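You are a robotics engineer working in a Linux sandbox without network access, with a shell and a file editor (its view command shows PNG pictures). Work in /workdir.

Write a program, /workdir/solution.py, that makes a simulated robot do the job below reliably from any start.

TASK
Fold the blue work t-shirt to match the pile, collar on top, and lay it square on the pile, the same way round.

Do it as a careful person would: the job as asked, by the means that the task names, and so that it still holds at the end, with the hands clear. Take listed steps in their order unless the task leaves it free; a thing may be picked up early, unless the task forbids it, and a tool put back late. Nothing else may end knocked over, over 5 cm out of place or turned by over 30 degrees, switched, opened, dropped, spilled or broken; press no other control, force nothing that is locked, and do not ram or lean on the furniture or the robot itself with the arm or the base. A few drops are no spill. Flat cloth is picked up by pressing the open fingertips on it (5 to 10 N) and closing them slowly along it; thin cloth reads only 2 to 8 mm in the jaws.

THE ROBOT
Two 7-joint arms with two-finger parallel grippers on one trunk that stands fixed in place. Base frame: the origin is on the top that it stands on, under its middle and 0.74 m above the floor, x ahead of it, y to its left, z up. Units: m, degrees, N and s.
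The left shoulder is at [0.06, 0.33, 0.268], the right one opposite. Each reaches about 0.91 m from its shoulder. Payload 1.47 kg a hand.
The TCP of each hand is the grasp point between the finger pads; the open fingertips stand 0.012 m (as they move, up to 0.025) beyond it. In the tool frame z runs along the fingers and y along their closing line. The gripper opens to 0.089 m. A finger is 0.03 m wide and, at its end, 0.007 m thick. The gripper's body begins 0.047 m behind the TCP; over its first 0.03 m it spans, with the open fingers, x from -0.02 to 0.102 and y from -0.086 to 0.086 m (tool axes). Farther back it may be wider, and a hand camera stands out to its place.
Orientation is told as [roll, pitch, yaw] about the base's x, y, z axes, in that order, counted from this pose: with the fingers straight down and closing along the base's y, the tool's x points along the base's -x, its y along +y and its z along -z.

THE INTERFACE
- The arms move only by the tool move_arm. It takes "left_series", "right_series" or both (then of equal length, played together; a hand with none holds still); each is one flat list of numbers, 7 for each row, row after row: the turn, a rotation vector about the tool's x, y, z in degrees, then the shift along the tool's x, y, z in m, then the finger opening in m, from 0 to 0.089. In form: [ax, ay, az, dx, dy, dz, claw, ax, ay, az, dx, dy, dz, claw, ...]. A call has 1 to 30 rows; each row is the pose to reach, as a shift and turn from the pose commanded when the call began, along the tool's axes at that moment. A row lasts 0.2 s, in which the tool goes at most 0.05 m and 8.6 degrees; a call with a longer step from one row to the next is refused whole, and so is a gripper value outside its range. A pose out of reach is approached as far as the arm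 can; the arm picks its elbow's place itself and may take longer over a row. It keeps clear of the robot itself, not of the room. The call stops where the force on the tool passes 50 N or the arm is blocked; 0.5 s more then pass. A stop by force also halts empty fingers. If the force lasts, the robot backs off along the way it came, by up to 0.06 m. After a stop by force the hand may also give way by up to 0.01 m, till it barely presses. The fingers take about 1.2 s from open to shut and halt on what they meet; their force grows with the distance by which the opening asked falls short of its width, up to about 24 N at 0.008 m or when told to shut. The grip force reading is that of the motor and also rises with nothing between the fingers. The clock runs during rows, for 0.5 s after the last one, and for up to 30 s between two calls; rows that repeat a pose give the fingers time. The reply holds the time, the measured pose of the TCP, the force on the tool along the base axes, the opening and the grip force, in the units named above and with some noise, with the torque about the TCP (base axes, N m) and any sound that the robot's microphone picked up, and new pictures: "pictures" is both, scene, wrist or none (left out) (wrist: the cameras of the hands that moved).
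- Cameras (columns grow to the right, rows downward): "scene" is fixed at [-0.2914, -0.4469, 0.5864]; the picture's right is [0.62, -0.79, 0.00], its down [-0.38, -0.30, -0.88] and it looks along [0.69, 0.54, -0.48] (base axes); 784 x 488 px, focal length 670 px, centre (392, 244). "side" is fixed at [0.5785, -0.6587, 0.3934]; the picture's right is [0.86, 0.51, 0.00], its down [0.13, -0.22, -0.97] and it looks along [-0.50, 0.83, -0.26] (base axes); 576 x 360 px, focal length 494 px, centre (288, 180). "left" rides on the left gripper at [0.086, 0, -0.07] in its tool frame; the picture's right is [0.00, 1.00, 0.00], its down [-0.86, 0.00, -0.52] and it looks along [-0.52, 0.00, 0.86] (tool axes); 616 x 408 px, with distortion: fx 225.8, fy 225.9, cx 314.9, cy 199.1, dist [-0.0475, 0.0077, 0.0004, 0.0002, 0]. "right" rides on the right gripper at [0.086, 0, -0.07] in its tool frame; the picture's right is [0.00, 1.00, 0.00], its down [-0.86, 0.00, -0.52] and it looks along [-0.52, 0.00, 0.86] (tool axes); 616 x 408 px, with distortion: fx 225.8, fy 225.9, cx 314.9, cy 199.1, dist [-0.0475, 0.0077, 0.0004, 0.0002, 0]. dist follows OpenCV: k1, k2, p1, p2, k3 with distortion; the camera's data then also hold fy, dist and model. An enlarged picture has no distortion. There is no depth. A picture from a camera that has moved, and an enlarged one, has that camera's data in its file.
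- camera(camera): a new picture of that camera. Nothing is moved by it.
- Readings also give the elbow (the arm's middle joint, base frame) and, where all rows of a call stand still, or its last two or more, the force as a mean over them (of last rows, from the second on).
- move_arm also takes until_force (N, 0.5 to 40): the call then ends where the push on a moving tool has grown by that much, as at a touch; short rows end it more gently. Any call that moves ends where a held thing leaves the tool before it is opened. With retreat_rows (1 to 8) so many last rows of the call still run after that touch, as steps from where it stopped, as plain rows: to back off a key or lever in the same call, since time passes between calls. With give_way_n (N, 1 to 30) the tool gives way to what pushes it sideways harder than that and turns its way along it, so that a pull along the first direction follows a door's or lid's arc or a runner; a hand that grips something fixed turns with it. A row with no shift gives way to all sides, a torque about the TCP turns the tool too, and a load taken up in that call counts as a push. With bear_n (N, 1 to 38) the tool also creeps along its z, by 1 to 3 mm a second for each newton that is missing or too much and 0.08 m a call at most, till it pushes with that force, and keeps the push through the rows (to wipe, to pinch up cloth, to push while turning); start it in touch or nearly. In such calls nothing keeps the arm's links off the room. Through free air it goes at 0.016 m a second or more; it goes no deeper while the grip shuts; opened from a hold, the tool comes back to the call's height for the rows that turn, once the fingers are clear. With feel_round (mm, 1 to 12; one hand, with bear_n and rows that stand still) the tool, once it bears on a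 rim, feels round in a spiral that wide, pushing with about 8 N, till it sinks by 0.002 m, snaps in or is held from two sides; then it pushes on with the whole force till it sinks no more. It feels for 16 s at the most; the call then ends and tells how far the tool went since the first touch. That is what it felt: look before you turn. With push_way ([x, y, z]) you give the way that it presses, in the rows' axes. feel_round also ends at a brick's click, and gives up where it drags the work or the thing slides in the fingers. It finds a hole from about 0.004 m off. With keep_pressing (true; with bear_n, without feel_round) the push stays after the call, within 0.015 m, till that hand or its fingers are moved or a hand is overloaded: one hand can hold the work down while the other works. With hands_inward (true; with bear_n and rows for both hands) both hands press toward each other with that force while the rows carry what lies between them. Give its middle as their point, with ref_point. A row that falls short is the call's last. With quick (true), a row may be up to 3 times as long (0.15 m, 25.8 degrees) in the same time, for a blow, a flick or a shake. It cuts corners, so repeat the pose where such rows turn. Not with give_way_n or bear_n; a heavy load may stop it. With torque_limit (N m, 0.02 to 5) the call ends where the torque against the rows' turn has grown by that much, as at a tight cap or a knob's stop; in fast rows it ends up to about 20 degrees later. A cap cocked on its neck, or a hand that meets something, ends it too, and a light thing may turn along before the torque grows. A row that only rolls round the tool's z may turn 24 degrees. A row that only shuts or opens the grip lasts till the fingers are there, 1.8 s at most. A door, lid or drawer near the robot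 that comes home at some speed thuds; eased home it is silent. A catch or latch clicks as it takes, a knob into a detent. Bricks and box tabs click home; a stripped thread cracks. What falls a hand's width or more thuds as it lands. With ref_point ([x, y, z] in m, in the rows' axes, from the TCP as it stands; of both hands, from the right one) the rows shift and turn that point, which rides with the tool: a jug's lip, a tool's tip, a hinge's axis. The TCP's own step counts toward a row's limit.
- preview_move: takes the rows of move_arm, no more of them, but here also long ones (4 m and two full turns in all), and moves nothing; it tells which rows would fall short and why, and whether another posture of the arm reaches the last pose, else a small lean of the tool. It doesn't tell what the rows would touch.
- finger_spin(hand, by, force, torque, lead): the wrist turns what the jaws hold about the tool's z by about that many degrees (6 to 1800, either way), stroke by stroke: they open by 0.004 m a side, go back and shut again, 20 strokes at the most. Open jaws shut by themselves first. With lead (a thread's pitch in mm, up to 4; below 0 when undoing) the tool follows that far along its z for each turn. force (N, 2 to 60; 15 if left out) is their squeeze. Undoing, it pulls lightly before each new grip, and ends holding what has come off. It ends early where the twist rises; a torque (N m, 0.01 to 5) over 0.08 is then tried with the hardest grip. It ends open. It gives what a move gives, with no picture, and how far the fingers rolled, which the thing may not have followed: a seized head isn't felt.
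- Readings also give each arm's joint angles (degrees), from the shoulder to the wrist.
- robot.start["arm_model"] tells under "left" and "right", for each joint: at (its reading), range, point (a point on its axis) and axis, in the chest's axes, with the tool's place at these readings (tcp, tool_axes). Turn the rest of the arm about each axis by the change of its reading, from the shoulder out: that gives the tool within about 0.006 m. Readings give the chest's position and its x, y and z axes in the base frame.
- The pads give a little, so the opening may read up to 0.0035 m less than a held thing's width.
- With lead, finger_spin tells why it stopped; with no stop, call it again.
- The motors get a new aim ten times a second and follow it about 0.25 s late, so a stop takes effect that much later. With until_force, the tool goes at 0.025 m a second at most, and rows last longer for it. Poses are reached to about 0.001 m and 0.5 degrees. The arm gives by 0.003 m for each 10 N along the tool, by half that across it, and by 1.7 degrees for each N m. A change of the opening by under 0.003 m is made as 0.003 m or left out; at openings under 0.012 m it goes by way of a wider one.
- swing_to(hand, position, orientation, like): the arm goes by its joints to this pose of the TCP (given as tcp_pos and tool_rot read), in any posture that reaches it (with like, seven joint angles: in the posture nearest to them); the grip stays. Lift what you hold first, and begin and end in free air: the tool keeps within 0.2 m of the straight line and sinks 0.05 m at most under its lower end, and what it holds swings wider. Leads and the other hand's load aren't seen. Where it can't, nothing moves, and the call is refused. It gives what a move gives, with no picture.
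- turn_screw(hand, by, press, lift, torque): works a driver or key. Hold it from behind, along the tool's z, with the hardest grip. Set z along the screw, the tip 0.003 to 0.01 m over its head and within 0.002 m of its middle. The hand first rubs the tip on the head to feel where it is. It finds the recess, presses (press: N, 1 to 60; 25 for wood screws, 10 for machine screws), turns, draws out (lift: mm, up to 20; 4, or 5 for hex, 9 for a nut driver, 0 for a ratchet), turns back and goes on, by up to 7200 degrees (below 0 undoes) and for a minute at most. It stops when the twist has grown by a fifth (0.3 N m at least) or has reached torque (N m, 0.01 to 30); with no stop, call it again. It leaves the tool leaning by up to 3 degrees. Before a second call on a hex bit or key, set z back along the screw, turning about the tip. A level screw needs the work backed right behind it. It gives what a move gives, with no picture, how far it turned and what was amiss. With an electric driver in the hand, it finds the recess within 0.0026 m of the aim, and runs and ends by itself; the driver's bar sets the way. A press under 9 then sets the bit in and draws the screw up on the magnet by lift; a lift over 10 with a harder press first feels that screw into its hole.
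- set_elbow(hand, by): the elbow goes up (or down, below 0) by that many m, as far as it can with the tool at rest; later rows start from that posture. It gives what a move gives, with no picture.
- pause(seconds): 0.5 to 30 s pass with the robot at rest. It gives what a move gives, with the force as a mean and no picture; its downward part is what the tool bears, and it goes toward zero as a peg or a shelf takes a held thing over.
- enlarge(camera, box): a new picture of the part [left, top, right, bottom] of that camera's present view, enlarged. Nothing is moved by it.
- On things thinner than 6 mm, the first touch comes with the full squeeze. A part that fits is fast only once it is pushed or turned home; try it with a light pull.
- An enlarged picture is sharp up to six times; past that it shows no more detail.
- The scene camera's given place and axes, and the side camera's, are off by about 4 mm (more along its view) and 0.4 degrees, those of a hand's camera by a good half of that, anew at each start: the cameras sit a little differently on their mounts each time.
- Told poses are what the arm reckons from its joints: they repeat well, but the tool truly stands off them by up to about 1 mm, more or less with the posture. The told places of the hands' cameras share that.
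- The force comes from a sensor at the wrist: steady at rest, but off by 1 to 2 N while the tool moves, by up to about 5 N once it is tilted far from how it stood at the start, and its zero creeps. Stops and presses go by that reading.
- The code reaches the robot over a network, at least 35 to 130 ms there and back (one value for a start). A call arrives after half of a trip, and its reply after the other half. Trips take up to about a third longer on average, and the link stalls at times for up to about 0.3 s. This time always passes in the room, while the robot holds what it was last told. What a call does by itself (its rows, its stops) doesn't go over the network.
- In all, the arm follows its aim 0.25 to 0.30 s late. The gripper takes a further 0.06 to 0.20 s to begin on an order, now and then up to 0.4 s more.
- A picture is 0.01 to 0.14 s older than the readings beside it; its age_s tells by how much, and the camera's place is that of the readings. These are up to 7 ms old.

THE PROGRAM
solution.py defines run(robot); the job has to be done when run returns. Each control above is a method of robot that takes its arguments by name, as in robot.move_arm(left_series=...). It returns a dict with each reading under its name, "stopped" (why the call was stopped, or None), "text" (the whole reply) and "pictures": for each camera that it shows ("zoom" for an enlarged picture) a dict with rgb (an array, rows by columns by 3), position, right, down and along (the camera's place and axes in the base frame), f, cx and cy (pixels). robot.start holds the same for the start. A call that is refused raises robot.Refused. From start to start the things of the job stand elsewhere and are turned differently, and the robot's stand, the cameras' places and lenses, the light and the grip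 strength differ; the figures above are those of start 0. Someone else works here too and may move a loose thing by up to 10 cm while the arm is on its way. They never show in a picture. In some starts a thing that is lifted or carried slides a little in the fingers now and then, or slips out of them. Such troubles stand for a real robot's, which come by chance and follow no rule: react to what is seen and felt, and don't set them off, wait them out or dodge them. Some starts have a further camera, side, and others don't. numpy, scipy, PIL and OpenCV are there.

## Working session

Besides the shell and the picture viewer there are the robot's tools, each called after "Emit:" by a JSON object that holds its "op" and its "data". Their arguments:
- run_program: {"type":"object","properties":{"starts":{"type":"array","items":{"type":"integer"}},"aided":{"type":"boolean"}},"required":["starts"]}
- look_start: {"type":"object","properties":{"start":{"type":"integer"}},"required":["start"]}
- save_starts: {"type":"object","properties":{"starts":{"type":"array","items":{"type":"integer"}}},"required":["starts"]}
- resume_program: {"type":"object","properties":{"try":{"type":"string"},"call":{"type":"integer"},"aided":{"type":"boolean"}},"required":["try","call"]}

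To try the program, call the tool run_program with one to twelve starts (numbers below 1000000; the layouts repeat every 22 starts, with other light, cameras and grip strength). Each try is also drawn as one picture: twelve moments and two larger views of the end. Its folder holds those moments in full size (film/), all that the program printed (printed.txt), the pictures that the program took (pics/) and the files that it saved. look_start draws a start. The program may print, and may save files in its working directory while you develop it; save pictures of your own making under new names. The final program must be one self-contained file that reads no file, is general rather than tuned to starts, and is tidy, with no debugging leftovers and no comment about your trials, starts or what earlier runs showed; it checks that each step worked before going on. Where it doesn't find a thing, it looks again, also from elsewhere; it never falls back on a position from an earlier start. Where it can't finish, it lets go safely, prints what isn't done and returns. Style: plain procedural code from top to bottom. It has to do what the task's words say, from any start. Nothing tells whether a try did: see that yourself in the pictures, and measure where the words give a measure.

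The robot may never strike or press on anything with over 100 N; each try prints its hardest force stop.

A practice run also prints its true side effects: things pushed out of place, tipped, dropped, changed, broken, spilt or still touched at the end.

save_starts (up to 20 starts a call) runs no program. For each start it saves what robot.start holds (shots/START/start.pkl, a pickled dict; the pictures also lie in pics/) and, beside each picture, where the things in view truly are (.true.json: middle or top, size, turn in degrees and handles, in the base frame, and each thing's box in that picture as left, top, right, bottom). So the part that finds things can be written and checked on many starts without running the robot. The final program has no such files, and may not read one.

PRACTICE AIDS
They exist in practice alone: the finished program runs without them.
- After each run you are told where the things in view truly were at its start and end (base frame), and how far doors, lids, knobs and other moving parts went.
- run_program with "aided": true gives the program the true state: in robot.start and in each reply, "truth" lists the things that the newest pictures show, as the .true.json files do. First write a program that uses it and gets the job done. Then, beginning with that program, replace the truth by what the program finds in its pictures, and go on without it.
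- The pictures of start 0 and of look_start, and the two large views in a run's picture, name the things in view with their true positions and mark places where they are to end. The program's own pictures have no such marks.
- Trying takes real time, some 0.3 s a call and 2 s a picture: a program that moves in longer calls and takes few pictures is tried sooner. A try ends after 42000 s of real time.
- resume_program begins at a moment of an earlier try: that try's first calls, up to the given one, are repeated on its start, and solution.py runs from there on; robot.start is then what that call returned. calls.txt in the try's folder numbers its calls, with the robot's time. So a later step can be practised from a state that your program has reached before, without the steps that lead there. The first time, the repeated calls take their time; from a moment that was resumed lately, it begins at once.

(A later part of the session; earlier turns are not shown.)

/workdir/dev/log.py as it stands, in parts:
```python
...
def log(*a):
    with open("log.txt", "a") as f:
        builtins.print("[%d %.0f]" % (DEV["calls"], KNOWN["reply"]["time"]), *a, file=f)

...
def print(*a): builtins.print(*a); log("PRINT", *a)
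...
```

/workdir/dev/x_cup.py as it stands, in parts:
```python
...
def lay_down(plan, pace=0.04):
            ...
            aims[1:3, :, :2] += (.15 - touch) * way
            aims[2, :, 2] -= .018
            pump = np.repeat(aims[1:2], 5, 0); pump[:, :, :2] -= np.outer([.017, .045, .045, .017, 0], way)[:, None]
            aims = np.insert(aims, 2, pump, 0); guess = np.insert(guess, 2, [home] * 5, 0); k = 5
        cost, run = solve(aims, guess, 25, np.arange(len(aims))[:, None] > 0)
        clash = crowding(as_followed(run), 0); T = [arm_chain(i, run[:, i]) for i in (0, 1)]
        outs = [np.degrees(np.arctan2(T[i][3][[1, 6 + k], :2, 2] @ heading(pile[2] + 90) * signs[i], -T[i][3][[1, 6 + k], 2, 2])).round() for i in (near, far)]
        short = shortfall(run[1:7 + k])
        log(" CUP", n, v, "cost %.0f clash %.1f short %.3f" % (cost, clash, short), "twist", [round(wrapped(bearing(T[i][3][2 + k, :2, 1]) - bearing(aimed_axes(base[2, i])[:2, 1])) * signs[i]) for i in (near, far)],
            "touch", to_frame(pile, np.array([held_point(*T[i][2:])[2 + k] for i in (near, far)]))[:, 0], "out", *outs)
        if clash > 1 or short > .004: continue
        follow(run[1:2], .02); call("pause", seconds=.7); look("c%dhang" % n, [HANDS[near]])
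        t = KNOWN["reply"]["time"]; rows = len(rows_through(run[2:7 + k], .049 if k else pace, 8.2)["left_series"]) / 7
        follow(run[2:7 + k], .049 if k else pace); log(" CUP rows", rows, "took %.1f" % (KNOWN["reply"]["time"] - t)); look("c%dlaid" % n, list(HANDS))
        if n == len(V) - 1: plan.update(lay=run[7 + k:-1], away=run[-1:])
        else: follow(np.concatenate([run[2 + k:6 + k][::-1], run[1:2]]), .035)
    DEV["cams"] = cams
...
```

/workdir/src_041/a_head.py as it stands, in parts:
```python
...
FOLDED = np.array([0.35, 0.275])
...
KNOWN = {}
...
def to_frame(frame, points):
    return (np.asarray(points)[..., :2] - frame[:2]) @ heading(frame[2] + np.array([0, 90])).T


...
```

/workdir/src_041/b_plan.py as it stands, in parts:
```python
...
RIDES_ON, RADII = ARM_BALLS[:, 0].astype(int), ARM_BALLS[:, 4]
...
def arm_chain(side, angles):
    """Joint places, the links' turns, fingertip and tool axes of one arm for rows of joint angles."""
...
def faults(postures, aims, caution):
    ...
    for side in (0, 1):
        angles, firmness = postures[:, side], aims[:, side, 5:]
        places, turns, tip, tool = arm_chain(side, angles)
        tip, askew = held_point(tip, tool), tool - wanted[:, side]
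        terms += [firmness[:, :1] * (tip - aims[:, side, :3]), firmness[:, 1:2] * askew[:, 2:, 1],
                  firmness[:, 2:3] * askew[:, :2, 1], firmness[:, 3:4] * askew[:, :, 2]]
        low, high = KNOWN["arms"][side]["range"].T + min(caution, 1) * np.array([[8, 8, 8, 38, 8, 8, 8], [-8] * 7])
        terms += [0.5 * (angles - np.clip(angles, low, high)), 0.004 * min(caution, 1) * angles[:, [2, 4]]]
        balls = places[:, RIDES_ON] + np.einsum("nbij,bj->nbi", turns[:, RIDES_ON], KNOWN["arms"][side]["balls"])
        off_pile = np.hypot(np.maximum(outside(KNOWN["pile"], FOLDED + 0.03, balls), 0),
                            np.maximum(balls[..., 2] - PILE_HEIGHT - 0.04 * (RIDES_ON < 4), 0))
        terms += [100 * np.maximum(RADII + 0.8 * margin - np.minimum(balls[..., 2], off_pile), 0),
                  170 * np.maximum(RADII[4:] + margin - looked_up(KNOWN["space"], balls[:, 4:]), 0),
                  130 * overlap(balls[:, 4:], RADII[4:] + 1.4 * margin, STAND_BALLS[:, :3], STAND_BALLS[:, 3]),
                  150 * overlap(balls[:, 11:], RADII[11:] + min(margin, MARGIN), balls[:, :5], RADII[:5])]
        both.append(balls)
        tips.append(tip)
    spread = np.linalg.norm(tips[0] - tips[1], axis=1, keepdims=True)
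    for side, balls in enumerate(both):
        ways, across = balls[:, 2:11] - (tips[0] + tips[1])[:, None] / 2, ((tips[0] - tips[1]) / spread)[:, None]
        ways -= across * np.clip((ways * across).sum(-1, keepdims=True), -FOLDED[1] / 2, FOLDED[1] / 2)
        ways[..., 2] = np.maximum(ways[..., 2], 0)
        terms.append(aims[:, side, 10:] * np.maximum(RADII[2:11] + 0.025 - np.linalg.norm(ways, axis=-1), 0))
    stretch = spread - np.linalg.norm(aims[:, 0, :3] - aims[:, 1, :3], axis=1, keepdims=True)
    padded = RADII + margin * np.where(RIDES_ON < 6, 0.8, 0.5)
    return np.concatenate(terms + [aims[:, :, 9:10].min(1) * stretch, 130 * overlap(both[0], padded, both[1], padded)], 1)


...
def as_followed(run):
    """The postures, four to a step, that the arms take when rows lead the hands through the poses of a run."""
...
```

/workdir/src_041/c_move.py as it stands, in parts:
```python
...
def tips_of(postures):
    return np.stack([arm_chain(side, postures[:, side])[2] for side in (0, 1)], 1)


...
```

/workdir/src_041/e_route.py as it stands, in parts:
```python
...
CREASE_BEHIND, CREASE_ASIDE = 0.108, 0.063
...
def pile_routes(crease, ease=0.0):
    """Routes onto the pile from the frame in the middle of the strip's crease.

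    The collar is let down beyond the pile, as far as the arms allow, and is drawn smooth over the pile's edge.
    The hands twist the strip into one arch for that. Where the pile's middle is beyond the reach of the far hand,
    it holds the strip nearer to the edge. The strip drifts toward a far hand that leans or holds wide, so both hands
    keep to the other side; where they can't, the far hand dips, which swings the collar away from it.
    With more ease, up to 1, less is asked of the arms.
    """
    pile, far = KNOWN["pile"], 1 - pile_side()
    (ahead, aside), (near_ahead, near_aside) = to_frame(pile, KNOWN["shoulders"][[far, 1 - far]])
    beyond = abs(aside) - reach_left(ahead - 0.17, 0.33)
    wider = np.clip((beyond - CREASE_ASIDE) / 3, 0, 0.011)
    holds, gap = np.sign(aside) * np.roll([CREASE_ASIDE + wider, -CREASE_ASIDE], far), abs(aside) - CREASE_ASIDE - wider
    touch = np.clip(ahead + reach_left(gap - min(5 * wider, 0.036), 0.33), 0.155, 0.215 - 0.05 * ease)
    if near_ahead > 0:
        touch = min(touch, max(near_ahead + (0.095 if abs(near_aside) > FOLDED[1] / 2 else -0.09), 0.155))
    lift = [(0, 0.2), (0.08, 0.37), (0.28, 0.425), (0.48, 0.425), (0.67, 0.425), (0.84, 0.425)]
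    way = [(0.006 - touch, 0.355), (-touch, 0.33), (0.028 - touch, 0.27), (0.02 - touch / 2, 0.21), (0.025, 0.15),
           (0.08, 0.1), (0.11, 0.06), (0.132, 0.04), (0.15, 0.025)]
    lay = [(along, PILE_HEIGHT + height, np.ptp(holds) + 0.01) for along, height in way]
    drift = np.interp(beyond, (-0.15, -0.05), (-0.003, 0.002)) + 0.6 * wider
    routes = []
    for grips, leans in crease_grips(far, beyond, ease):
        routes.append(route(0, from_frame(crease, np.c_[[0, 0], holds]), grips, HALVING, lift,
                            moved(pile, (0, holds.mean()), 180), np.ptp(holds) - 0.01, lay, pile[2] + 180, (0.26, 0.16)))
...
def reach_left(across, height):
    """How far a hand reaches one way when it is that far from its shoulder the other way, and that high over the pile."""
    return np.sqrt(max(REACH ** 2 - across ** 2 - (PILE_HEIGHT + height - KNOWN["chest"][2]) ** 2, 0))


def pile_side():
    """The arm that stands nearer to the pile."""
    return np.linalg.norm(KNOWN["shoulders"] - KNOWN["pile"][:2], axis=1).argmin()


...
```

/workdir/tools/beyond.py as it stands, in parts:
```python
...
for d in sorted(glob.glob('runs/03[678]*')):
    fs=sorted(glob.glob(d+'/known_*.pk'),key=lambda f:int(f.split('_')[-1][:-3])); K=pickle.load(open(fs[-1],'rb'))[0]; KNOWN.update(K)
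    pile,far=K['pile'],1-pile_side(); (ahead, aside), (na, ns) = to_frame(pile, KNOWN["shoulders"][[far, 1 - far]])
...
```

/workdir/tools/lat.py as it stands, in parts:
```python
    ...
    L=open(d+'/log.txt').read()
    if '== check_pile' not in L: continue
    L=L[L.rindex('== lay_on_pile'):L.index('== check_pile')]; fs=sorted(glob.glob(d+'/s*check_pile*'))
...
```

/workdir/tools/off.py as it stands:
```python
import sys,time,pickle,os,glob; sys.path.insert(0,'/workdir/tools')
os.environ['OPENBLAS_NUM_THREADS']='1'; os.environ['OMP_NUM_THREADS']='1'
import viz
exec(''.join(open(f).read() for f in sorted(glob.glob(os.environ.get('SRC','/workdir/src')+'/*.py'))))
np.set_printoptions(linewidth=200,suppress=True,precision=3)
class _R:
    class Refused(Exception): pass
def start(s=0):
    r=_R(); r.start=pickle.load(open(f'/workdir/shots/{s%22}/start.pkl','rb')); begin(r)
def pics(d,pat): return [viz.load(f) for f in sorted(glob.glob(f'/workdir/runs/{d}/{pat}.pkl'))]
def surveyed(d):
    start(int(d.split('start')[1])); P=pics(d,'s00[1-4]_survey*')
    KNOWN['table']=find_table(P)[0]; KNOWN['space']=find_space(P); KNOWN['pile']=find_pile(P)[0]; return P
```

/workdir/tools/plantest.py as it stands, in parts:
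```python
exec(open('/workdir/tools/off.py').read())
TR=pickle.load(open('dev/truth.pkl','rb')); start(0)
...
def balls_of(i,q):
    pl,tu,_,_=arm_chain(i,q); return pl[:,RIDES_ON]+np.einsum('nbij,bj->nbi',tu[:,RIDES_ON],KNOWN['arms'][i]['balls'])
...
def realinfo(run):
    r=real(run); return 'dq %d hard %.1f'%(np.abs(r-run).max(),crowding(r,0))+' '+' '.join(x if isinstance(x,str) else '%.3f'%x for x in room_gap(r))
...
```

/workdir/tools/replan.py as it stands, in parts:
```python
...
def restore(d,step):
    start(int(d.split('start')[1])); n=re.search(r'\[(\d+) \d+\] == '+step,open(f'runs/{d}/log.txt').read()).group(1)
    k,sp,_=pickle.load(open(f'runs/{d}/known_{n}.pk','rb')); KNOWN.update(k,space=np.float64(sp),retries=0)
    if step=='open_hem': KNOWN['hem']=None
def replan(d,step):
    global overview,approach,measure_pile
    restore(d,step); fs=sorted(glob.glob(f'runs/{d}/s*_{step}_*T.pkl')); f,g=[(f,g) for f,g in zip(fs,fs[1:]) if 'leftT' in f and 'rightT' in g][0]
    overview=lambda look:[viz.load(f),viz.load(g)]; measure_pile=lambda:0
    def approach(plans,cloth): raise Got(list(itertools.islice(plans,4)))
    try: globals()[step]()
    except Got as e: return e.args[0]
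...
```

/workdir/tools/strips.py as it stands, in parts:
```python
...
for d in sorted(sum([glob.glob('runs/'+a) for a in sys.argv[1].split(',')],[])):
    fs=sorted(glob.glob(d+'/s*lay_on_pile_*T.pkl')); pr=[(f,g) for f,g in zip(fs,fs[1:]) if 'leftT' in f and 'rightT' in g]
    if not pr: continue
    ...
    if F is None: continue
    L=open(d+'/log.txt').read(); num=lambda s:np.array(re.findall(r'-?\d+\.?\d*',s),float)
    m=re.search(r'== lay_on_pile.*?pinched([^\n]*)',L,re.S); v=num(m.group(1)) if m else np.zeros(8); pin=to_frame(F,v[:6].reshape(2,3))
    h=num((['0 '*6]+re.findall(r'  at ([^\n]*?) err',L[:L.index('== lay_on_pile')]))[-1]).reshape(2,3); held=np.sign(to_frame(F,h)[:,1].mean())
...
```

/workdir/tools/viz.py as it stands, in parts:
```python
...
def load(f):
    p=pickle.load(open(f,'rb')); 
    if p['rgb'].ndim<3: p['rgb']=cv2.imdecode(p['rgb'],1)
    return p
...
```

View /workdir/view/c.jpg

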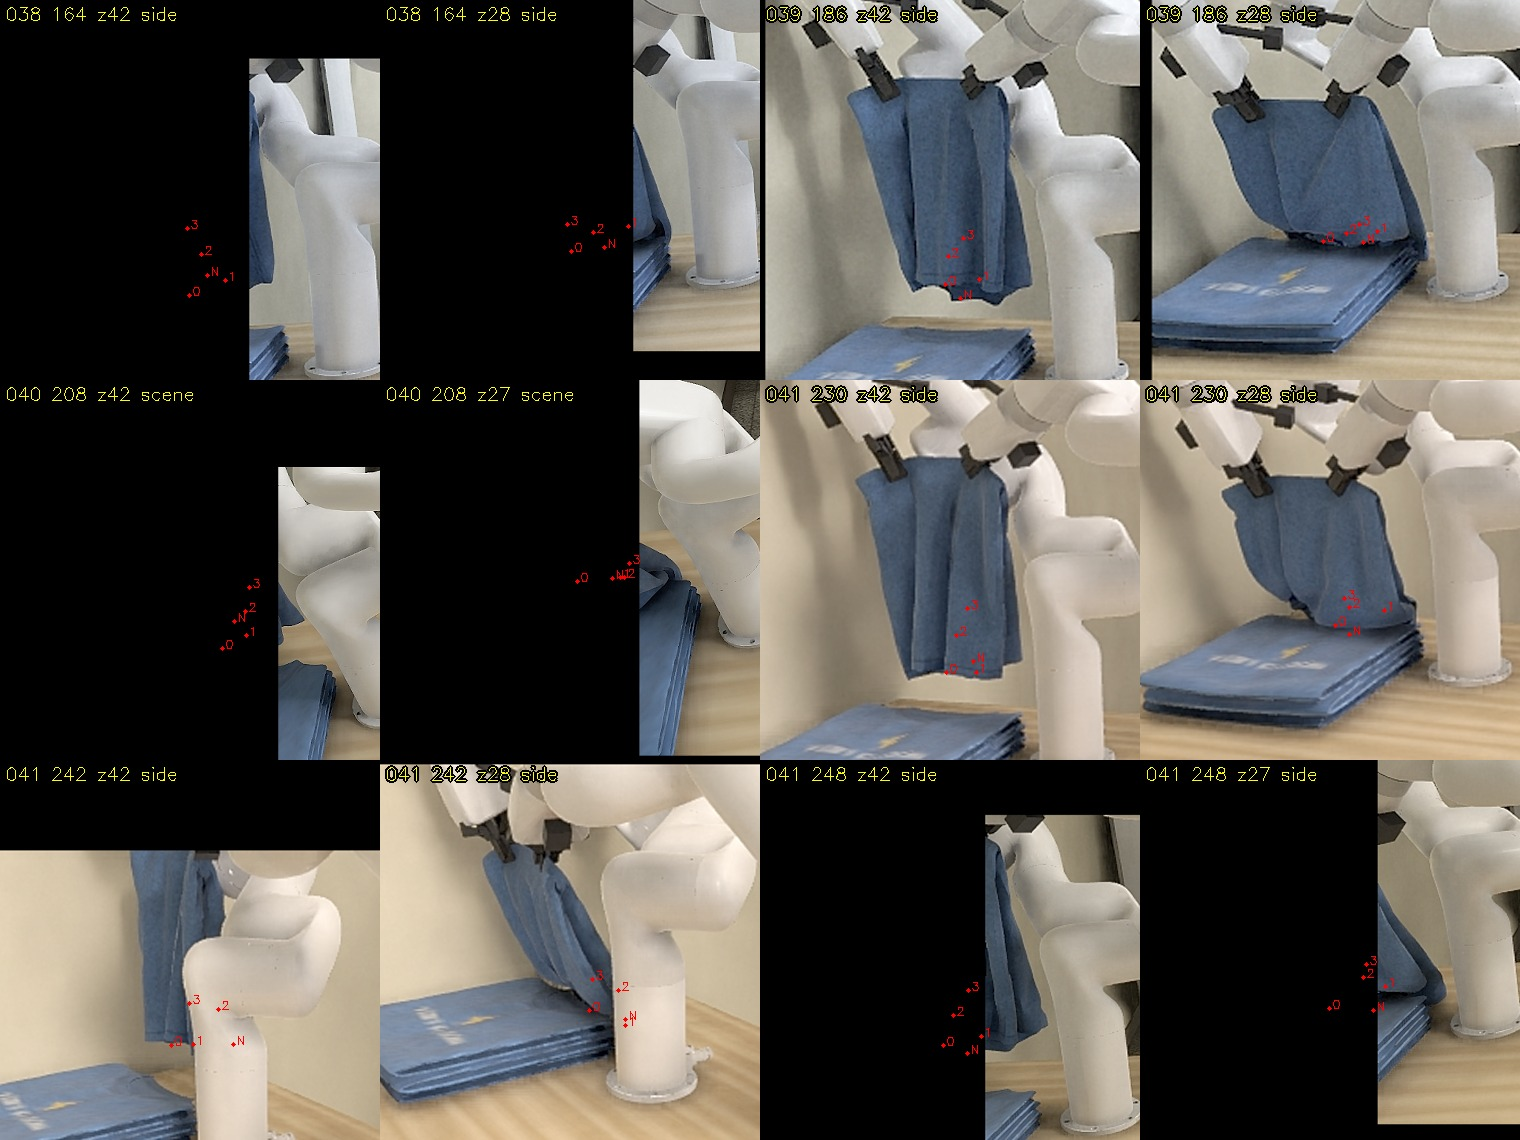

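```bash
cd /workdir && python3 tools/edges.py '038*,039*,040*' | grep -v '^A' | sed -E 's/ mid .* len / len /; s/ w \[[^]]*\]//' | cut -c1-170
```

```text
B11 038/143 sh  133 -145 len  189 -184 out [10 43] [ 5 59] [ 4 43] [-1 42] N [166   7] C [-14  -2] y [113, -142, 131, -130] top 0.099
B12 039/166 sh  153 -142 len  176 -191 out [11 45] [ 5 80] [ 5 48] [-1 44] N [155   0] C [-16  -3] y [149, -136, 130, -134] top 0.096
B19 039/173 sh  161 -147 len  191 -184 out [ 9 46] [-17  84] [-10  49] [ 0 45] N [175   9] C [-15   3] y [150, -121, 138, -138] top 0.102
B19 040/195 sh  148 -134 len  182 -187 out [10 40] [ 0 81] [ 4 48] [ 0 43] N [166  18] C [-17   4] y [149, -112, 134, -137] top 0.1
B21 038/153 sh  143 -166 len  181 -186 out [ 8 47] [ 2 66] [ 3 46] [-1 46] N [162 -22] C [-12  -4] y [133, -166, 128, -131] top 0.1
B21 039/175 sh  133 -165 len  177 -188 out [ 8 47] [ 3 64] [ 4 46] [ 0 47] N [156 -34] C [-15  -7] y [122, -165, 130, -123] top 0.101
B21 040/197 sh  139 -155 len  188 -180 out [ 8 47] [ 2 67] [ 3 47] [ 0 47] N [169  -5] C [-10  -2] y [127, -152, 131, -131] top 0.1
B5  038/137 sh  135 -148 len  178 -188 out [10 45] [-2 80] [ 3 49] [ 1 43] N [160  -6] C [-18  -4] y [116, -142, 123, -132] top 0.105
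B5  039/159 sh  146 -157 len  184 -182 out [10 45] [-3 78] [ 2 48] [ 1 43] N [160   3] C [-16  -2] y [122, -148, 129, -129] top 0.102
B5  040/181 sh  155 -162 len  195 -182 out [ 8 45] [-10  81] [-10  52] [ 0 43] N [176   7] C [-9  0] y [155, -165, 129, -128] top 0.101
B9  038/141 sh  148 -149 len  188 -187 out [11 41] [-7 55] [ 1 40] [ 2 41] N [166 -18] C [-14   1] y [143, -149, 135, -131] top 0.099
C17 038/149 sh  148 -173 len  189 -185 out [10 44] [-1 80] [-3 44] [ 2 39] N [173 -14] C [-11 -14] y [141, -149, 131, -142] top 0.099
C17 039/171 sh  136 -160 len  196 -186 out [10 44] [-1 79] [ 1 45] [21 30] N [184 -22] C [-13 -19] y [125, -151, 119, -148] top 0.106
C17 039/193 sh  138 -159 len  193 -181 out [10 44] [-1 80] [ 0 46] [21 30] N [177  -7] C [-11 -14] y [136, -162, 127, -145] top 0.104
C17 040/215 sh  153 -166 len  187 -185 out [10 44] [ 0 81] [-3 50] [19 32] N [177   2] C [-14  -2] y [130, -169, 134, -135] top 0.107
C2  038/156 sh  153 -136 len  194 -179 out [11 45] [-1 81] [ 1 48] [15 52] N [176   0] C [-9 -4] y [148, -129, 121, -142] top 0.102
C7  039/161 sh  137 -159 len  192 -179 out [10 45] [-3 80] [ 2 46] [19 35] N [171 -11] C [-10  -5] y [103, -148, 128, -129] top 0.105
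C7  040/183 sh  150 -156 len  188 -182 out [10 44] [-2 81] [ 2 49] [16 40] N [171 -12] C [-9 -4] y [139, -158, 136, -130] top 0.11
D13 040/167 sh  141 -149 len  190 -187 out [20 -1] [18  9] [15 -3] [20 -1] N [172  14] C [-15  -8] y [118, -138, 116, -138] top 0.106
D14 038/146 sh  145 -144 len  192 -184 out [20 -4] [21  7] [21 -7] [24 -3] N [168   3] C [-13   2] y [132, -142, 119, -128] top 0.103
D20 038/152 sh  147 -137 len  184 -180 out [20 -2] [15 12] [19 -5] [13  2] N [161  12] C [-17  -1] y [128, -123, 123, -135] top 0.103
D4  038/136 sh  133 -145 len  181 -184 out [20 -2] [17 10] [16 -4] [20 -2] N [161   2] C [-14  -2] y [111, -145, 136, -138] top 0.102
b15 038/169 sh  148 -147 len  178 -181 out [11 41] [-5 58] [ 0 41] [ 0 40] N [155   2] C [-17   6] y [152, -143, 126, -130] top 0.105
b16 038/148 sh  139 -154 len  179 -189 out [ 9 45] [ 8 53] [ 8 44] [ 3 47] N [161   5] C [-14   1] y [129, -157, 134, -125] top 0.104
b16 040/170 sh  153 -137 len  191 -182 out [11 45] [-1 54] [ 1 46] [ 4 48] N [173   4] C [-12   3] y [151, -126, 114, -125] top 0.1
```

```bash
cd /workdir && cat tools/off.py tools/replan.py; cat > tools/gap10.py <<'E'
exec(open('/workdir/tools/off.py').read())
num=lambda s:np.array(re.findall(r'-?\d+\.?\d*',s),float)
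for d in sys.argv[1:]:
    d='runs/'+d.replace('/','_start'); T=open(d+'/log.txt').read(); T=T[T.rindex('== lay_on_pile'):T.index('== check_pile')]
    k=pickle.load(open(sorted(glob.glob(d+'/known_*.pk'),key=lambda f:int(f.split('_')[-1][:-3]))[-1],'rb'))[0]; KNOWN.update(k); F=k['pile']; near=pile_side()
    Q=[num(x).reshape(2,7) for x in re.findall(r' q (\[.*\])',T)]
    for q,pat in ((Q[-4],'z4'),(Q[-3],'z2')):
        pl,tu,tip,tool=arm_chain(near,q[near][None]); balls=(pl[:,RIDES_ON]+np.einsum('nbij,bj->nbi',tu[:,RIDES_ON],KNOWN['arms'][near]['balls']))[0]
        g=lambda P:[*np.round(1000*to_frame(F,np.array(P))).astype(int).tolist()]+[int(1000*x) for x in P[2:]]
        print(d[5:],pat,'balls',*[g(b) for b in balls[1:12]])
        for f in sorted(glob.glob(d+'/s*lay_on_pile_'+pat+'*')):
            for t in pickle.load(open(f,'rb'))['truth'] or []:
                if t['name'].startswith('blue'): print('      cloth',*map(g,t['corners']),'neck',g(t['neck']))
E
python3 tools/gap10.py 039/186 041/230 040/208 038/164 041/248
```

```text
import sys,time,pickle,os,glob; sys.path.insert(0,'/workdir/tools')
os.environ['OPENBLAS_NUM_THREADS']='1'; os.environ['OMP_NUM_THREADS']='1'
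import viz
exec(''.join(open(f).read() for f in sorted(glob.glob(os.environ.get('SRC','/workdir/src')+'/*.py'))))
np.set_printoptions(linewidth=200,suppress=True,precision=3)
class _R:
    class Refused(Exception): pass
def start(s=0):
    r=_R(); r.start=pickle.load(open(f'/workdir/shots/{s%22}/start.pkl','rb')); begin(r)
def pics(d,pat): return [viz.load(f) for f in sorted(glob.glob(f'/workdir/runs/{d}/{pat}.pkl'))]
def surveyed(d):
    start(int(d.split('start')[1])); P=pics(d,'s00[1-4]_survey*')
    KNOWN['table']=find_table(P)[0]; KNOWN['space']=find_space(P); KNOWN['pile']=find_pile(P)[0]; return P
# redo the planning of one step offline from a run's pictures: replan(run, step) -> plans
__name__='x'
exec(open('/workdir/tools/plantest.py').read())
class Got(Exception): pass
def restore(d,step):
    start(int(d.split('start')[1])); n=re.search(r'\[(\d+) \d+\] == '+step,open(f'runs/{d}/log.txt').read()).group(1)
    k,sp,_=pickle.load(open(f'runs/{d}/known_{n}.pk','rb')); KNOWN.update(k,space=np.float64(sp),retries=0)
    if step=='open_hem': KNOWN['hem']=None
def replan(d,step):
    global overview,approach,measure_pile
    restore(d,step); fs=sorted(glob.glob(f'runs/{d}/s*_{step}_*T.pkl')); f,g=[(f,g) for f,g in zip(fs,fs[1:]) if 'leftT' in f and 'rightT' in g][0]
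    overview=lambda look:[viz.load(f),viz.load(g)]; measure_pile=lambda:0
    def approach(plans,cloth): raise Got(list(itertools.islice(plans,4)))
    try: globals()[step]()
    except Got as e: return e.args[0]
def nearest(q):
    for i in (0,1):
        b=balls_of(i,q[None,i])[0]; D=np.linalg.norm(b[4:,None]-STAND_BALLS[:,:3],axis=-1)-RADII[4:,None]-STAND_BALLS[:,3]; a,c=np.unravel_index(D.argmin(),D.shape)
        E=np.linalg.norm(b[11:,None]-b[:5],axis=-1)-RADII[11:,None]-RADII[:5]; e,f=np.unravel_index(E.argmin(),E.shape)
        print('   ',HANDS[i],q[i].round(),'ball',a+4,b[a+4],'stand',STAND_BALLS[c],'%.3f'%D.min(),'self',e+11,f,'%.3f'%E.min())Traceback (most recent call last):
  File "/workdir/tools/gap10.py", line 7, in <module>
    for q,pat in ((Q[-4],'z4'),(Q[-3],'z2')):
                   ~^^^^
IndexError: list index out of range
```

```bash
cd /workdir && python3 tools/gap10.py 041/230 040/208 041/248 041/242
```

```text
041_start230 z4 balls [119, -297, 267] [196, -250, 310] [169, -185, 309] [233, -146, 340] [292, -100, 429] [272, -21, 371] [283, 36, 462] [300, -7, 504] [256, 18, 552] [226, 53, 597] [213, 113, 638]
      cloth [135, -125, 406] [248, -88, 109] [195, 108, 308] [160, 130, 411] neck [230, -8, 111]
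      cloth [152, 122, 406] [135, -125, 406] [248, -88, 109] [195, 108, 309] neck [229, -8, 111]
041_start230 z2 balls [124, -294, 267] [201, -237, 298] [168, -175, 296] [230, -129, 317] [287, -60, 392] [271, 1, 314] [232, 71, 387] [243, 42, 442] [179, 57, 467] [127, 85, 491] [86, 143, 512]
      cloth [43, -122, 275] [217, -88, 14] [225, 102, 27] [55, 137, 266] neck [204, 31, 8]
      cloth [44, -122, 275] [217, -88, 13] [224, 103, 40] [55, 137, 266] neck [204, 31, 7]
040_start208 z4 balls [117, -298, 268] [195, -251, 310] [167, -185, 309] [230, -147, 340] [290, -100, 429] [269, -22, 370] [283, 36, 460] [301, -6, 503] [258, 19, 552] [230, 54, 597] [218, 115, 637]
      cloth [134, -111, 414] [213, -106, 108] [237, 63, 124] [158, 129, 407] neck [241, 26, 103]
      cloth [129, -104, 404] [213, -105, 108] [238, 63, 124] [158, 129, 407] neck [240, 27, 103]
040_start208 z2 balls [121, -296, 268] [198, -241, 300] [167, -177, 298] [229, -133, 321] [285, -65, 397] [272, -3, 319] [233, 67, 392] [242, 38, 447] [178, 53, 470] [127, 82, 494] [85, 140, 514]
      cloth [42, -105, 269] [204, -94, 29] [227, 98, 8] [63, 143, 270] neck [221, 33, 7]
      cloth [41, -105, 269] [203, -94, 29] [228, 97, 8] [63, 143, 270] neck [223, 33, 8]
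041_start248 z4 balls [198, -289, 267] [267, -237, 318] [235, -174, 318] [292, -132, 355] [337, -80, 449] [322, -5, 385] [321, 57, 474] [334, 17, 520] [284, 42, 562] [248, 78, 601] [227, 140, 633]
      cloth [170, -117, 425] [273, -109, 116] [283, 90, 110] [194, 127, 417] neck [217, 7, 91]
      cloth [170, -116, 425] [274, -109, 116] [283, 89, 110] [194, 127, 416] neck [217, 7, 91]
041_start248 z2 balls [203, -284, 267] [273, -220, 300] [234, -161, 298] [291, -109, 321] [338, -36, 398] [317, 24, 321] [270, 88, 394] [283, 60, 448] [217, 67, 472] [162, 89, 496] [114, 141, 515]
      cloth [71, -128, 236] [238, -123, 9] [238, 119, 3] [68, 131, 277] neck [199, -8, 2]
      cloth [71, -128, 236] [240, -124, 9] [238, 119, 3] [68, 131, 277] neck [199, -8, 2]
041_start242 z4 balls [183, -305, 268] [254, -248, 310] [218, -187, 309] [275, -140, 338] [328, -85, 427] [298, -11, 368] [306, 50, 457] [329, 11, 500] [284, 32, 549] [253, 64, 594] [236, 123, 635]
      cloth [183, 121, 408] [171, -113, 398] [271, -91, 113] [263, 98, 149] neck [304, 14, 94]
      cloth [183, 121, 408] [171, -113, 398] [271, -91, 113] [262, 98, 149] neck [304, 14, 94]
041_start242 z2 balls [184, -304, 268] [258, -242, 294] [221, -181, 291] [280, -131, 308] [335, -57, 379] [310, 2, 302] [272, 70, 378] [289, 43, 432] [226, 53, 461] [175, 78, 490] [131, 133, 514]
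      cloth [60, -121, 264] [236, -139, 3] [244, 113, 3] [63, 126, 268] neck [237, -5, 2]
      cloth [60, -121, 264] [236, -139, 3] [244, 114, 3] [62, 125, 268] neck [237, -5, 2]
```

```bash
cd /workdir && cat > tools/gap11.py <<'E'
exec(open('tools/replan.py').read())
for s in sys.argv[1:]:
  for p in replan(s.replace('/','_start'),'lay_on_pile')[:2]:
    near=pile_side(); F=KNOWN['pile']; print(s,'cost %.0f clash %.1f'%(p['cost'],p['clash']),realinfo(p['run']))
    g=lambda P:[*np.round(1000*to_frame(F,np.array(P))).astype(int).tolist()]+[int(1000*x) for x in P[2:]]
    R=as_followed(p['run'])[::4]
    for q in R[[9,11,12]]:
        print('   ',q[near].round(),*[g(b) for b in balls_of(near,q[None,near])[0][3:8]],'tip',g(tips_of(q[None])[0,near]),flush=True)
E
rm -rf /tmp/v1; cp -r src /tmp/v1; sed -i 's/RADII\[2:11\] + 0.025/RADII[2:11] + 0.05/' /tmp/v1/b_plan.py
(python3 tools/gap11.py 041/230 > /tmp/t1.txt 2>&1 & SRC=/tmp/v1 python3 tools/gap11.py 041/230 > /tmp/t2.txt 2>&1; wait); cat /tmp/t1.txt /tmp/t2.txt
```

```text
041/230 cost 50 clash 0.0 dq 9 hard 0.0 0.025 0.163 body 0.023 arms 0.014
    [  32.  -67.  -40.   93.  -54.  161. -140.] [169, -185, 311] [232, -146, 342] [290, -100, 432] [271, -21, 374] [276, 36, 466] tip [177, 58, 413]
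    [  33.  -70.  -43.   94.  -56.  162. -142.] [170, -182, 305] [233, -141, 332] [293, -89, 418] [273, -14, 355] [277, 49, 443] tip [184, 68, 390]
    [  34.  -72.  -51.  109.  -57.  159. -134.] [170, -179, 301] [234, -137, 325] [292, -76, 405] [278, -9, 332] [252, 60, 411] tip [158, 67, 329]
041/230 cost 53 clash 0.0 dq 10 hard 0.0 0.024 0.161 body 0.024 arms 0.016
    [  32.  -67.  -40.   92.  -54.  162. -139.] [169, -184, 311] [231, -145, 342] [289, -99, 432] [270, -20, 373] [276, 38, 464] tip [177, 58, 413]
    [  33.  -70.  -42.   94.  -56.  163. -141.] [170, -181, 304] [233, -140, 331] [293, -87, 416] [272, -13, 353] [276, 50, 441] tip [184, 68, 390]
    [  34.  -73.  -51.  109.  -57.  159. -133.] [170, -179, 300] [234, -136, 323] [292, -74, 403] [277, -7, 330] [251, 61, 410] tip [158, 67, 329]
041/230 cost 47 clash 0.0 dq 11 hard 0.0 0.035 0.160 body 0.003 arms 0.014
    [  -0.  -40.  -52.   94.  -40.  135. -165.] [154, -238, 351] [206, -238, 412] [235, -218, 523] [295, -157, 472] [293, -96, 561] tip [175, 56, 414]
    [  -1.  -41.  -53.  100.  -44.  132. -164.] [156, -238, 350] [208, -239, 410] [239, -219, 521] [300, -159, 469] [290, -91, 553] tip [183, 66, 389]
    [   1.  -42.  -56.  112.  -44.  126. -159.] [156, -236, 349] [209, -235, 409] [241, -211, 519] [302, -153, 466] [276, -75, 536] tip [156, 65, 329]
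041/230 cost 57 clash 0.7 dq 14 hard 0.0 0.036 0.163 body 0.008 arms 0.008
    [  -4.  -41.  -51.   95.  -39.  133. -164.] [155, -242, 351] [207, -246, 411] [237, -229, 522] [299, -169, 472] [298, -109, 562] tip [175, 56, 414]
    [  -4.  -41.  -52.  100.  -42.  130. -163.] [156, -242, 350] [208, -246, 410] [240, -228, 521] [303, -170, 469] [297, -103, 554] tip [182, 66, 389]
    [  -1.  -42.  -55.  111.  -42.  124. -161.] [157, -238, 349] [211, -239, 408] [245, -217, 517] [307, -160, 463] [285, -83, 535] tip [155, 65, 329]
```

```bash
cd /workdir && python3 tools/hangs.py 039_start186,041_start230 'lay_on_pile_z.*side' 640 2 .24
```

```text
(no output)
```

View /workdir/view/c.jpg

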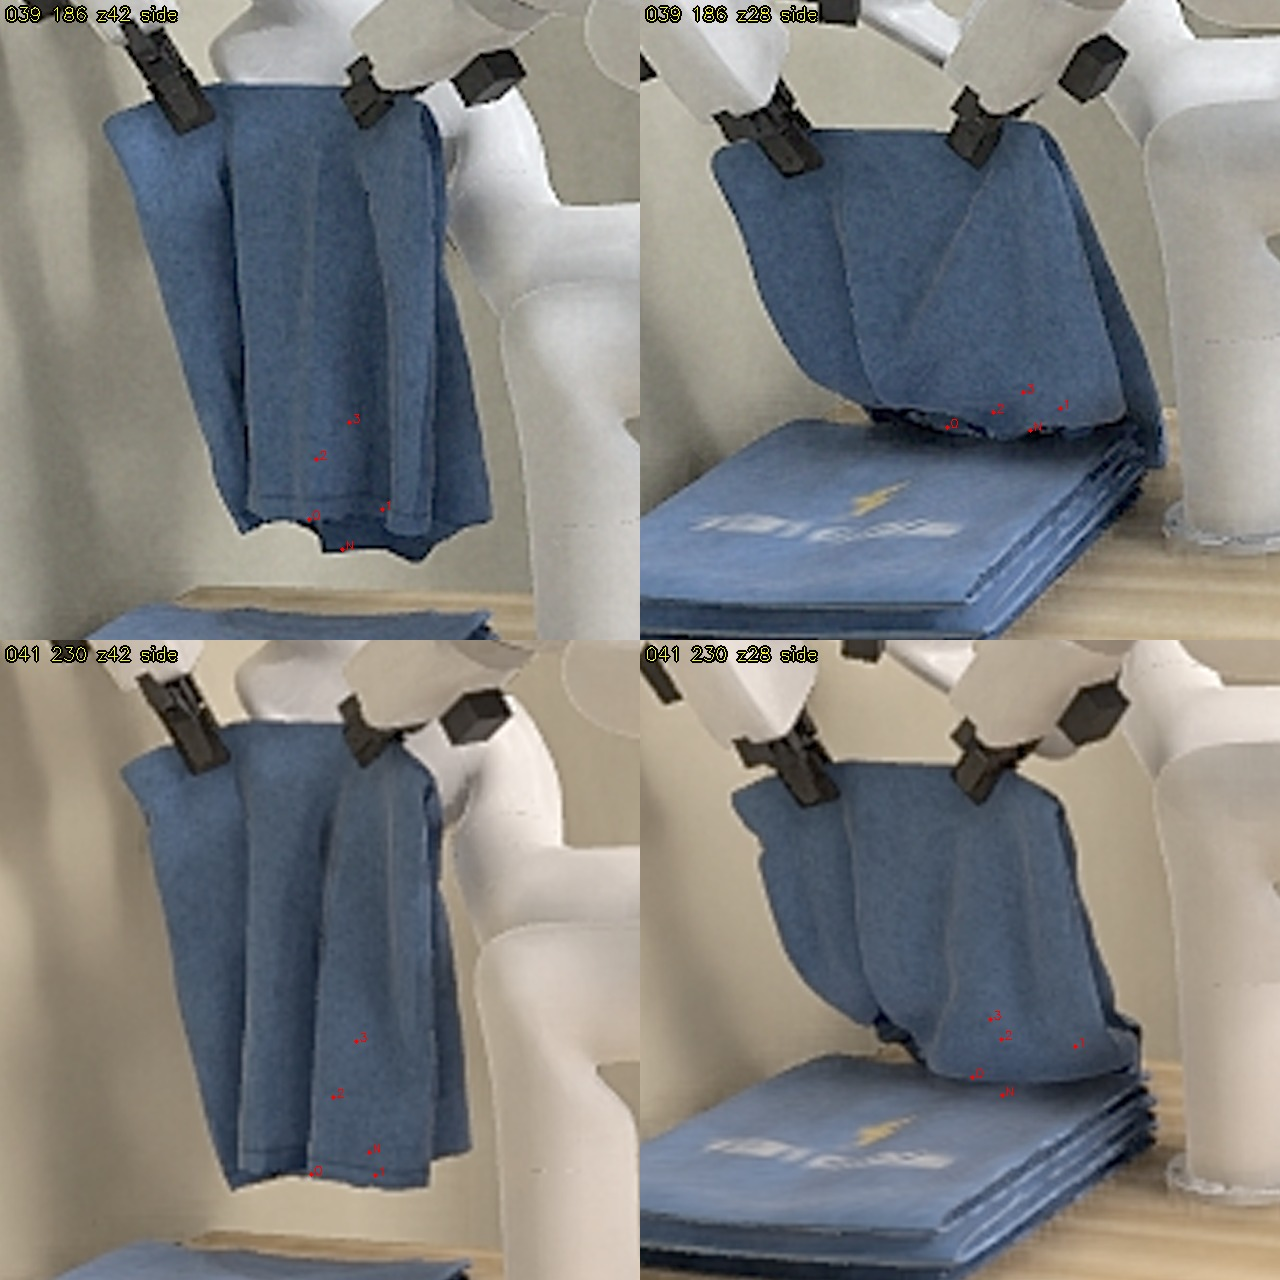

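```bash
cd /workdir && grep -n "def realinfo" -A14 tools/plantest.py | cut -c1-260; sed -i 's/for q in R\[\[9,11,12\]\]/for q in R[[11]]/' tools/gap11.py; (SRC=/tmp/v1 python3 tools/gap11.py 040/208 039/186 038/164 037/142 041/250 > /tmp/t1.txt 2>&1 & SRC=/tmp/v1 python3 tools/gap11.py 041/242 041/248 041/233 041/240 041/249 > /tmp/t2.txt 2>&1; wait); cat /tmp/t1.txt /tmp/t2.txt; grep -h '!! preview' runs/037_start142/log.txt | cut -c1-250 | tail -8
```

```text
35:def realinfo(run):
36-    r=real(run); return 'dq %d hard %.1f'%(np.abs(r-run).max(),crowding(r,0))+' '+' '.join(x if isinstance(x,str) else '%.3f'%x for x in room_gap(r))
37-_route=route; route=lambda *a:dict(_route(*a),frame=a[5])
38-def report(name,routes,tries,verbose=False):
39-    t=time.process_time(); P=ranked(routes,tries); p=P[0]; run=p['run']; aims=np.concatenate(list(p['aims'].values())); F=faults(run,aims,1)**2
40-    top=sorted([(F[:,j].sum(),NAMES[j],F[:,j].argmax()) for j in range(F.shape[1])])[::-1][:4]
41-    err=max(np.linalg.norm(held_point(*arm_chain(i,run[:,i])[2:])-aims[:,i,:3],axis=1)[aims[:,i,5]>=100].max() for i in (0,1))
42-    W=[way_up(p[k][0]) for k in ('hover','away')]
43-    print(' ',name,'%.0fs'%(time.process_time()-t),[round(p['cost']) for p in P],'price %.0f'%p['price'],p['frame'],'err %.3f'%err,realinfo(run),' '.join('%s@%d:%.0f'%(n,k,v) for v,n,k in top if v>2),
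44-          *['WAY '+realinfo(w) for w in (W[0][::-1],W[1]) if crowding(real(w),.3)>.2 or min(room_gap(real(w))[:2])<.015],flush=True)
45-    if verbose: print(np.c_[run[:,0],run[:,1],F.sum(1)].round().astype(int))
46-    return p
47-def strip_of(p,flat):
48-    f=p['frame']; sh=np.argmin(to_frame(flat,p['aims']['hover'][0])[:,0]); return moved(f,(0,0),90*np.sign(to_frame(f,p['aims']['away'][0][sh])[1]))
49-if __name__=='__main__':
040/208 cost 49 clash 0.3 dq 17 hard 0.4 0.035 0.171 body 0.010 arms 0.013
    [  -3.  -42.  -53.   99.  -42.  130. -163.] [154, -243, 349] [207, -245, 409] [239, -226, 520] [302, -169, 467] [298, -102, 552] tip [179, 66, 389]
040/208 cost 52 clash 0.1 dq 15 hard 0.1 0.035 0.163 body 0.016 arms 0.012
    [   0.  -43.  -54.   99.  -43.  132. -162.] [155, -239, 348] [209, -240, 407] [242, -219, 517] [302, -159, 464] [296, -92, 549] tip [180, 66, 389]
039/186 cost 63 clash 1.1 dq 20 hard 0.8 0.036 0.174 body 0.018 arms 0.012
    [  -4.  -42.  -52.   99.  -41.  128. -162.] [151, -247, 349] [204, -251, 408] [238, -234, 519] [301, -178, 466] [299, -111, 552] tip [175, 66, 389]
039/186 cost 68 clash 4.0 dq 24 hard 3.4 0.036 0.174 body 0.016 arms 0.012
    [   2.  -46.  -53.   98.  -43.  133. -159.] [155, -238, 345] [213, -237, 401] [250, -215, 509] [305, -154, 453] [303, -88, 539] tip [176, 66, 389]
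038/164 cost 71 clash 4.3 dq 25 hard 3.8 0.035 0.166 body 0.018 arms 0.012
    [   1.  -45.  -53.   98.  -44.  133. -159.] [164, -239, 345] [220, -238, 401] [258, -216, 510] [313, -155, 454] [310, -89, 540] tip [184, 66, 389]
038/164 cost 93 clash 6.2 dq 22 hard 5.8 0.035 0.166 body 0.017 arms 0.005
    [  12.  -50.  -53.   99.  -51.  142. -157.] [168, -223, 338] [229, -211, 389] [271, -181, 494] [308, -111, 433] [299, -45, 519] tip [186, 66, 389]
037/142 cost 61 clash 3.1 dq 24 hard 2.7 0.035 0.158 body 0.017 arms 0.013
    [   3.  -46.  -53.   99.  -45.  134. -160.] [160, -237, 344] [217, -234, 400] [254, -212, 509] [307, -148, 452] [301, -82, 538] tip [180, 66, 389]
037/142 cost 62 clash 1.8 dq 21 hard 1.6 0.033 0.163 body 0.017 arms 0.011
    [  13.  -51.  -53.   99.  -51.  142. -157.] [164, -222, 337] [225, -209, 388] [267, -179, 492] [304, -109, 432] [295, -43, 517] tip [181, 66, 389]
041/250 cost 17 clash 0.0 dq 4 hard 0.0 0.035 0.069 body 0.060 arms 0.016
    [-26. -50.   1. 122.   5. 129.  39.] [365, -9, 338] [417, -43, 389] [443, -94, 490] [498, -10, 494] [446, 10, 587] tip [208, 62, 397]
041/250 cost 18 clash 0.0 dq 5 hard 0.0 0.032 0.068 body 0.062 arms 0.016
    [ -1. -51.  -6. 122.   1. 127.  58.] [379, 24, 336] [441, 15, 386] [487, -16, 489] [509, 82, 484] [457, 90, 578] tip [208, 63, 397]
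041/242 cost 58 clash 0.8 dq 29 hard 0.7 0.036 0.169 body 0.016 arms 0.008
    [  -1.  -44.  -54.   97.  -41.  129. -161.] [214, -249, 347] [269, -247, 405] [303, -224, 515] [360, -163, 459] [356, -97, 545] tip [218, 66, 389]
041/242 cost 60 clash 0.0 dq 8 hard 0.0 0.027 0.169 body 0.017 arms 0.012
    [  32.  -68.  -45.   92.  -58.  160. -140.] [222, -193, 309] [283, -151, 340] [337, -97, 428] [319, -24, 363] [319, 41, 449] tip [222, 69, 389]
041/248 cost 64 clash 2.5 dq 22 hard 2.4 0.036 0.164 body 0.016 arms 0.011
    [   1.  -46.  -52.   98.  -41.  135. -158.] [235, -222, 343] [292, -215, 399] [328, -189, 507] [375, -121, 450] [365, -57, 536] tip [219, 66, 389]
041/248 cost 65 clash 1.7 dq 25 hard 1.6 0.036 0.163 body 0.016 arms 0.009
    [   4.  -47.  -53.   98.  -43.  137. -157.] [235, -219, 343] [293, -209, 397] [329, -181, 505] [372, -112, 448] [361, -47, 533] tip [220, 66, 389]
041/233 cost 24 clash 0.0 dq 1 hard 0.0 0.036 0.058 body 0.066 arms 0.013
    [ -2. -51.  -6. 123.  10. 128.  74.] [384, 99, 337] [446, 102, 387] [496, 82, 490] [499, 182, 485] [443, 180, 577] tip [213, 62, 397]
041/233 cost 24 clash 0.0 dq 3 hard 0.0 0.036 0.060 body 0.064 arms 0.013
    [ -4. -51.  -6. 123.  10. 128.  72.] [384, 96, 337] [446, 98, 387] [495, 75, 491] [500, 175, 486] [444, 174, 579] tip [213, 62, 397]
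041/240 cost 13 clash 0.0 dq 3 hard 0.0 0.037 0.052 body 0.058 arms 0.015
    [ -4. -51.  -6. 122.   4. 127.  54.] [392, 23, 337] [453, 9, 388] [494, -24, 492] [525, 71, 486] [473, 85, 580] tip [219, 62, 397]
041/240 cost 17 clash 0.0 dq 2 hard 0.0 0.037 0.148 body 0.017 arms 0.016
    [ -4. -51.  -6. 122.   4. 127.  54.] [393, 24, 337] [453, 9, 388] [494, -24, 492] [525, 71, 486] [473, 85, 579] tip [219, 62, 397]
041/249 cost 48 clash 0.0 dq 2 hard 0.0 0.036 0.295 body 0.023 arms 0.017
    [   8.   -2.  -47.   87.   -3.   92. -105.] [-173, -246, 377] [-176, -245, 457] [-125, -239, 562] [-185, -159, 559] [-119, -120, 637] tip [194, 50, 397]
041/249 cost 53 clash 0.0 dq 3 hard 0.0 0.036 0.296 body 0.023 arms 0.018
    [   9.   -2.  -47.   87.   -4.   91. -105.] [-174, -246, 377] [-178, -245, 457] [-127, -239, 562] [-186, -158, 559] [-121, -119, 636] tip [194, 49, 397]
[94 276]   !! preview_move left hand would fall short row 9, 11, 12 (row 9: the arm would meet the other arm; short by 0.011 m and 1.0 degrees; no clear posture reaches the last pose from here)
[94 276]   !! preview_move right hand would fall short row 9 (row 9: the arm would meet the robot's body; short by 0.032 m and 23.0 degrees; another posture of the arm reaches the last pose)
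[99 288]   !! preview_move left hand would fall short row 9, 10, 11, 12 (row 9: the arm would meet the other arm; short by 0.012 m and 2.0 degrees; no clear posture reaches the last pose from here)
[145 425]   !! preview_move left hand would fall short row 9, 12 (row 9: the arm would meet the other arm; short by 0.011 m and 1.0 degrees; no clear posture reaches the last pose from here)
[145 425]   !! preview_move right hand would fall short row 11, 12 (row 11: the arm would meet the other arm; short by 0.02 m and 11.0 degrees; another posture of the arm reaches the last pose)
[149 436]   !! preview_move left hand would fall short row 9, 10, 11, 12 (row 9: the arm would meet the other arm; short by 0.018 m and 3.0 degrees; no clear posture reaches the last pose from here)
[154 451]   !! preview_move left hand would fall short row 9 (row 9: the arm would meet the other arm; short by 0.058 m and 26.0 degrees; no clear posture reaches the last pose from here)
[154 451]   !! preview_move right hand would fall short row 9 (row 9: the arm would meet the robot's body; short by 0.063 m and 215.0 degrees; another posture of the arm reaches the last pose)
```

```bash
cd /workdir && python3 - <<'E'
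import sys; sys.path.insert(0,'tools')
s=open('src/e_route.py').read()
a=s.index('    The collar is let down beyond the pile'); b=s.index('    lift = [(0, 0.2), (0.08, 0.37)')
s=s[:a]+'''    The collar is let down beyond the pile, as far as the near arm leaves room and the far one reaches, and is drawn
    smooth over the pile's edge. The hands twist the strip into one arch for that. Where that way is short, the far hand
    holds the strip nearer to its edge. The strip drifts toward a far hand that leans or holds wide, so both hands
    keep to the other side; where they can't, the far hand dips, which swings the collar away from it.
    With more ease, up to 1, less is asked of the arms.
    """
    pile, far = KNOWN["pile"], 1 - pile_side()
    (ahead, aside), (near_ahead, near_aside) = to_frame(pile, KNOWN["shoulders"][[far, 1 - far]])
    room = 0.215 - 0.05 * ease
    if near_ahead > 0:
        room = np.clip(near_ahead + (0.095 if abs(near_aside) > FOLDED[1] / 2 else -0.09), 0.155, room)
    beyond = abs(aside) - reach_left(ahead - 0.17, 0.33)
    wider = np.clip(max(beyond - CREASE_ASIDE, 0.21 - room) / 3, 0, 0.011)
    holds, gap = np.sign(aside) * np.roll([CREASE_ASIDE + wider, -CREASE_ASIDE], far), abs(aside) - CREASE_ASIDE - wider
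    touch = np.clip(ahead + reach_left(gap - min(5 * wider, 0.036), 0.33), 0.155, room)
'''+s[b:]
open('src/e_route.py','w').write(s)
E
cat > tools/rooms.py <<'E'
exec(open('/workdir/tools/off.py').read())
seen={}
for d in sorted(glob.glob('runs/03[6-9]*')+glob.glob('runs/04*')):
    fs=sorted(glob.glob(d+'/known_*.pk'),key=lambda f:int(f.split('_')[-1][:-3]))
    if not fs: continue
    KNOWN.update(pickle.load(open(fs[-1],'rb'))[0]); pile,far=KNOWN['pile'],1-pile_side()
    (ahead, aside), (near_ahead, near_aside) = to_frame(pile, KNOWN["shoulders"][[far, 1 - far]])
    room=.215
    if near_ahead > 0: room = np.clip(near_ahead + (0.095 if abs(near_aside) > FOLDED[1] / 2 else -0.09), 0.155, room)
    beyond = abs(aside) - reach_left(ahead - 0.17, 0.33); wider = np.clip(max(beyond - CREASE_ASIDE, 0.21 - room) / 3, 0, 0.011); gap=abs(aside) - CREASE_ASIDE - wider
    touch = np.clip(ahead + reach_left(gap - min(5 * wider, 0.036), 0.33), 0.155, room)
    seen.setdefault(int(d.split('start')[1])%22,[]).append('%d/%d/%d'%(1000*room,1000*touch,1000*wider))
for k in sorted(seen): print(k,*seen[k])
E
python3 tools/rooms.py
```

```text
0 215/215/0 215/215/0 215/215/0 215/215/0 215/215/0 215/215/0
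1 215/215/0
2 215/212/0
3 215/215/0 215/215/0 215/215/0
4 215/215/0 215/215/0
5 215/173/11 215/171/11 215/169/11 215/173/11
6 215/215/0 215/215/0 215/215/0 215/215/0 215/215/0 215/215/0 215/215/0
7 215/206/5 215/188/2 215/197/4 215/194/3
8 209/209/0 210/210/0 203/203/2
9 215/215/0
10 174/174/11 176/176/11 180/180/9 171/171/11 175/175/11 177/177/10
11 215/215/0
12 215/215/0 215/215/0
13 206/206/1 210/210/0 208/208/0
14 215/215/0 213/213/0
15 215/215/0 215/215/0 215/215/0
16 215/215/0 215/215/0
17 215/198/10 215/202/8 215/201/8 215/201/8 215/202/8 215/204/8
18 215/214/0
19 215/190/0 215/191/0 215/208/0
20 215/215/0 215/215/0
21 215/215/0 215/215/0 215/215/0
```

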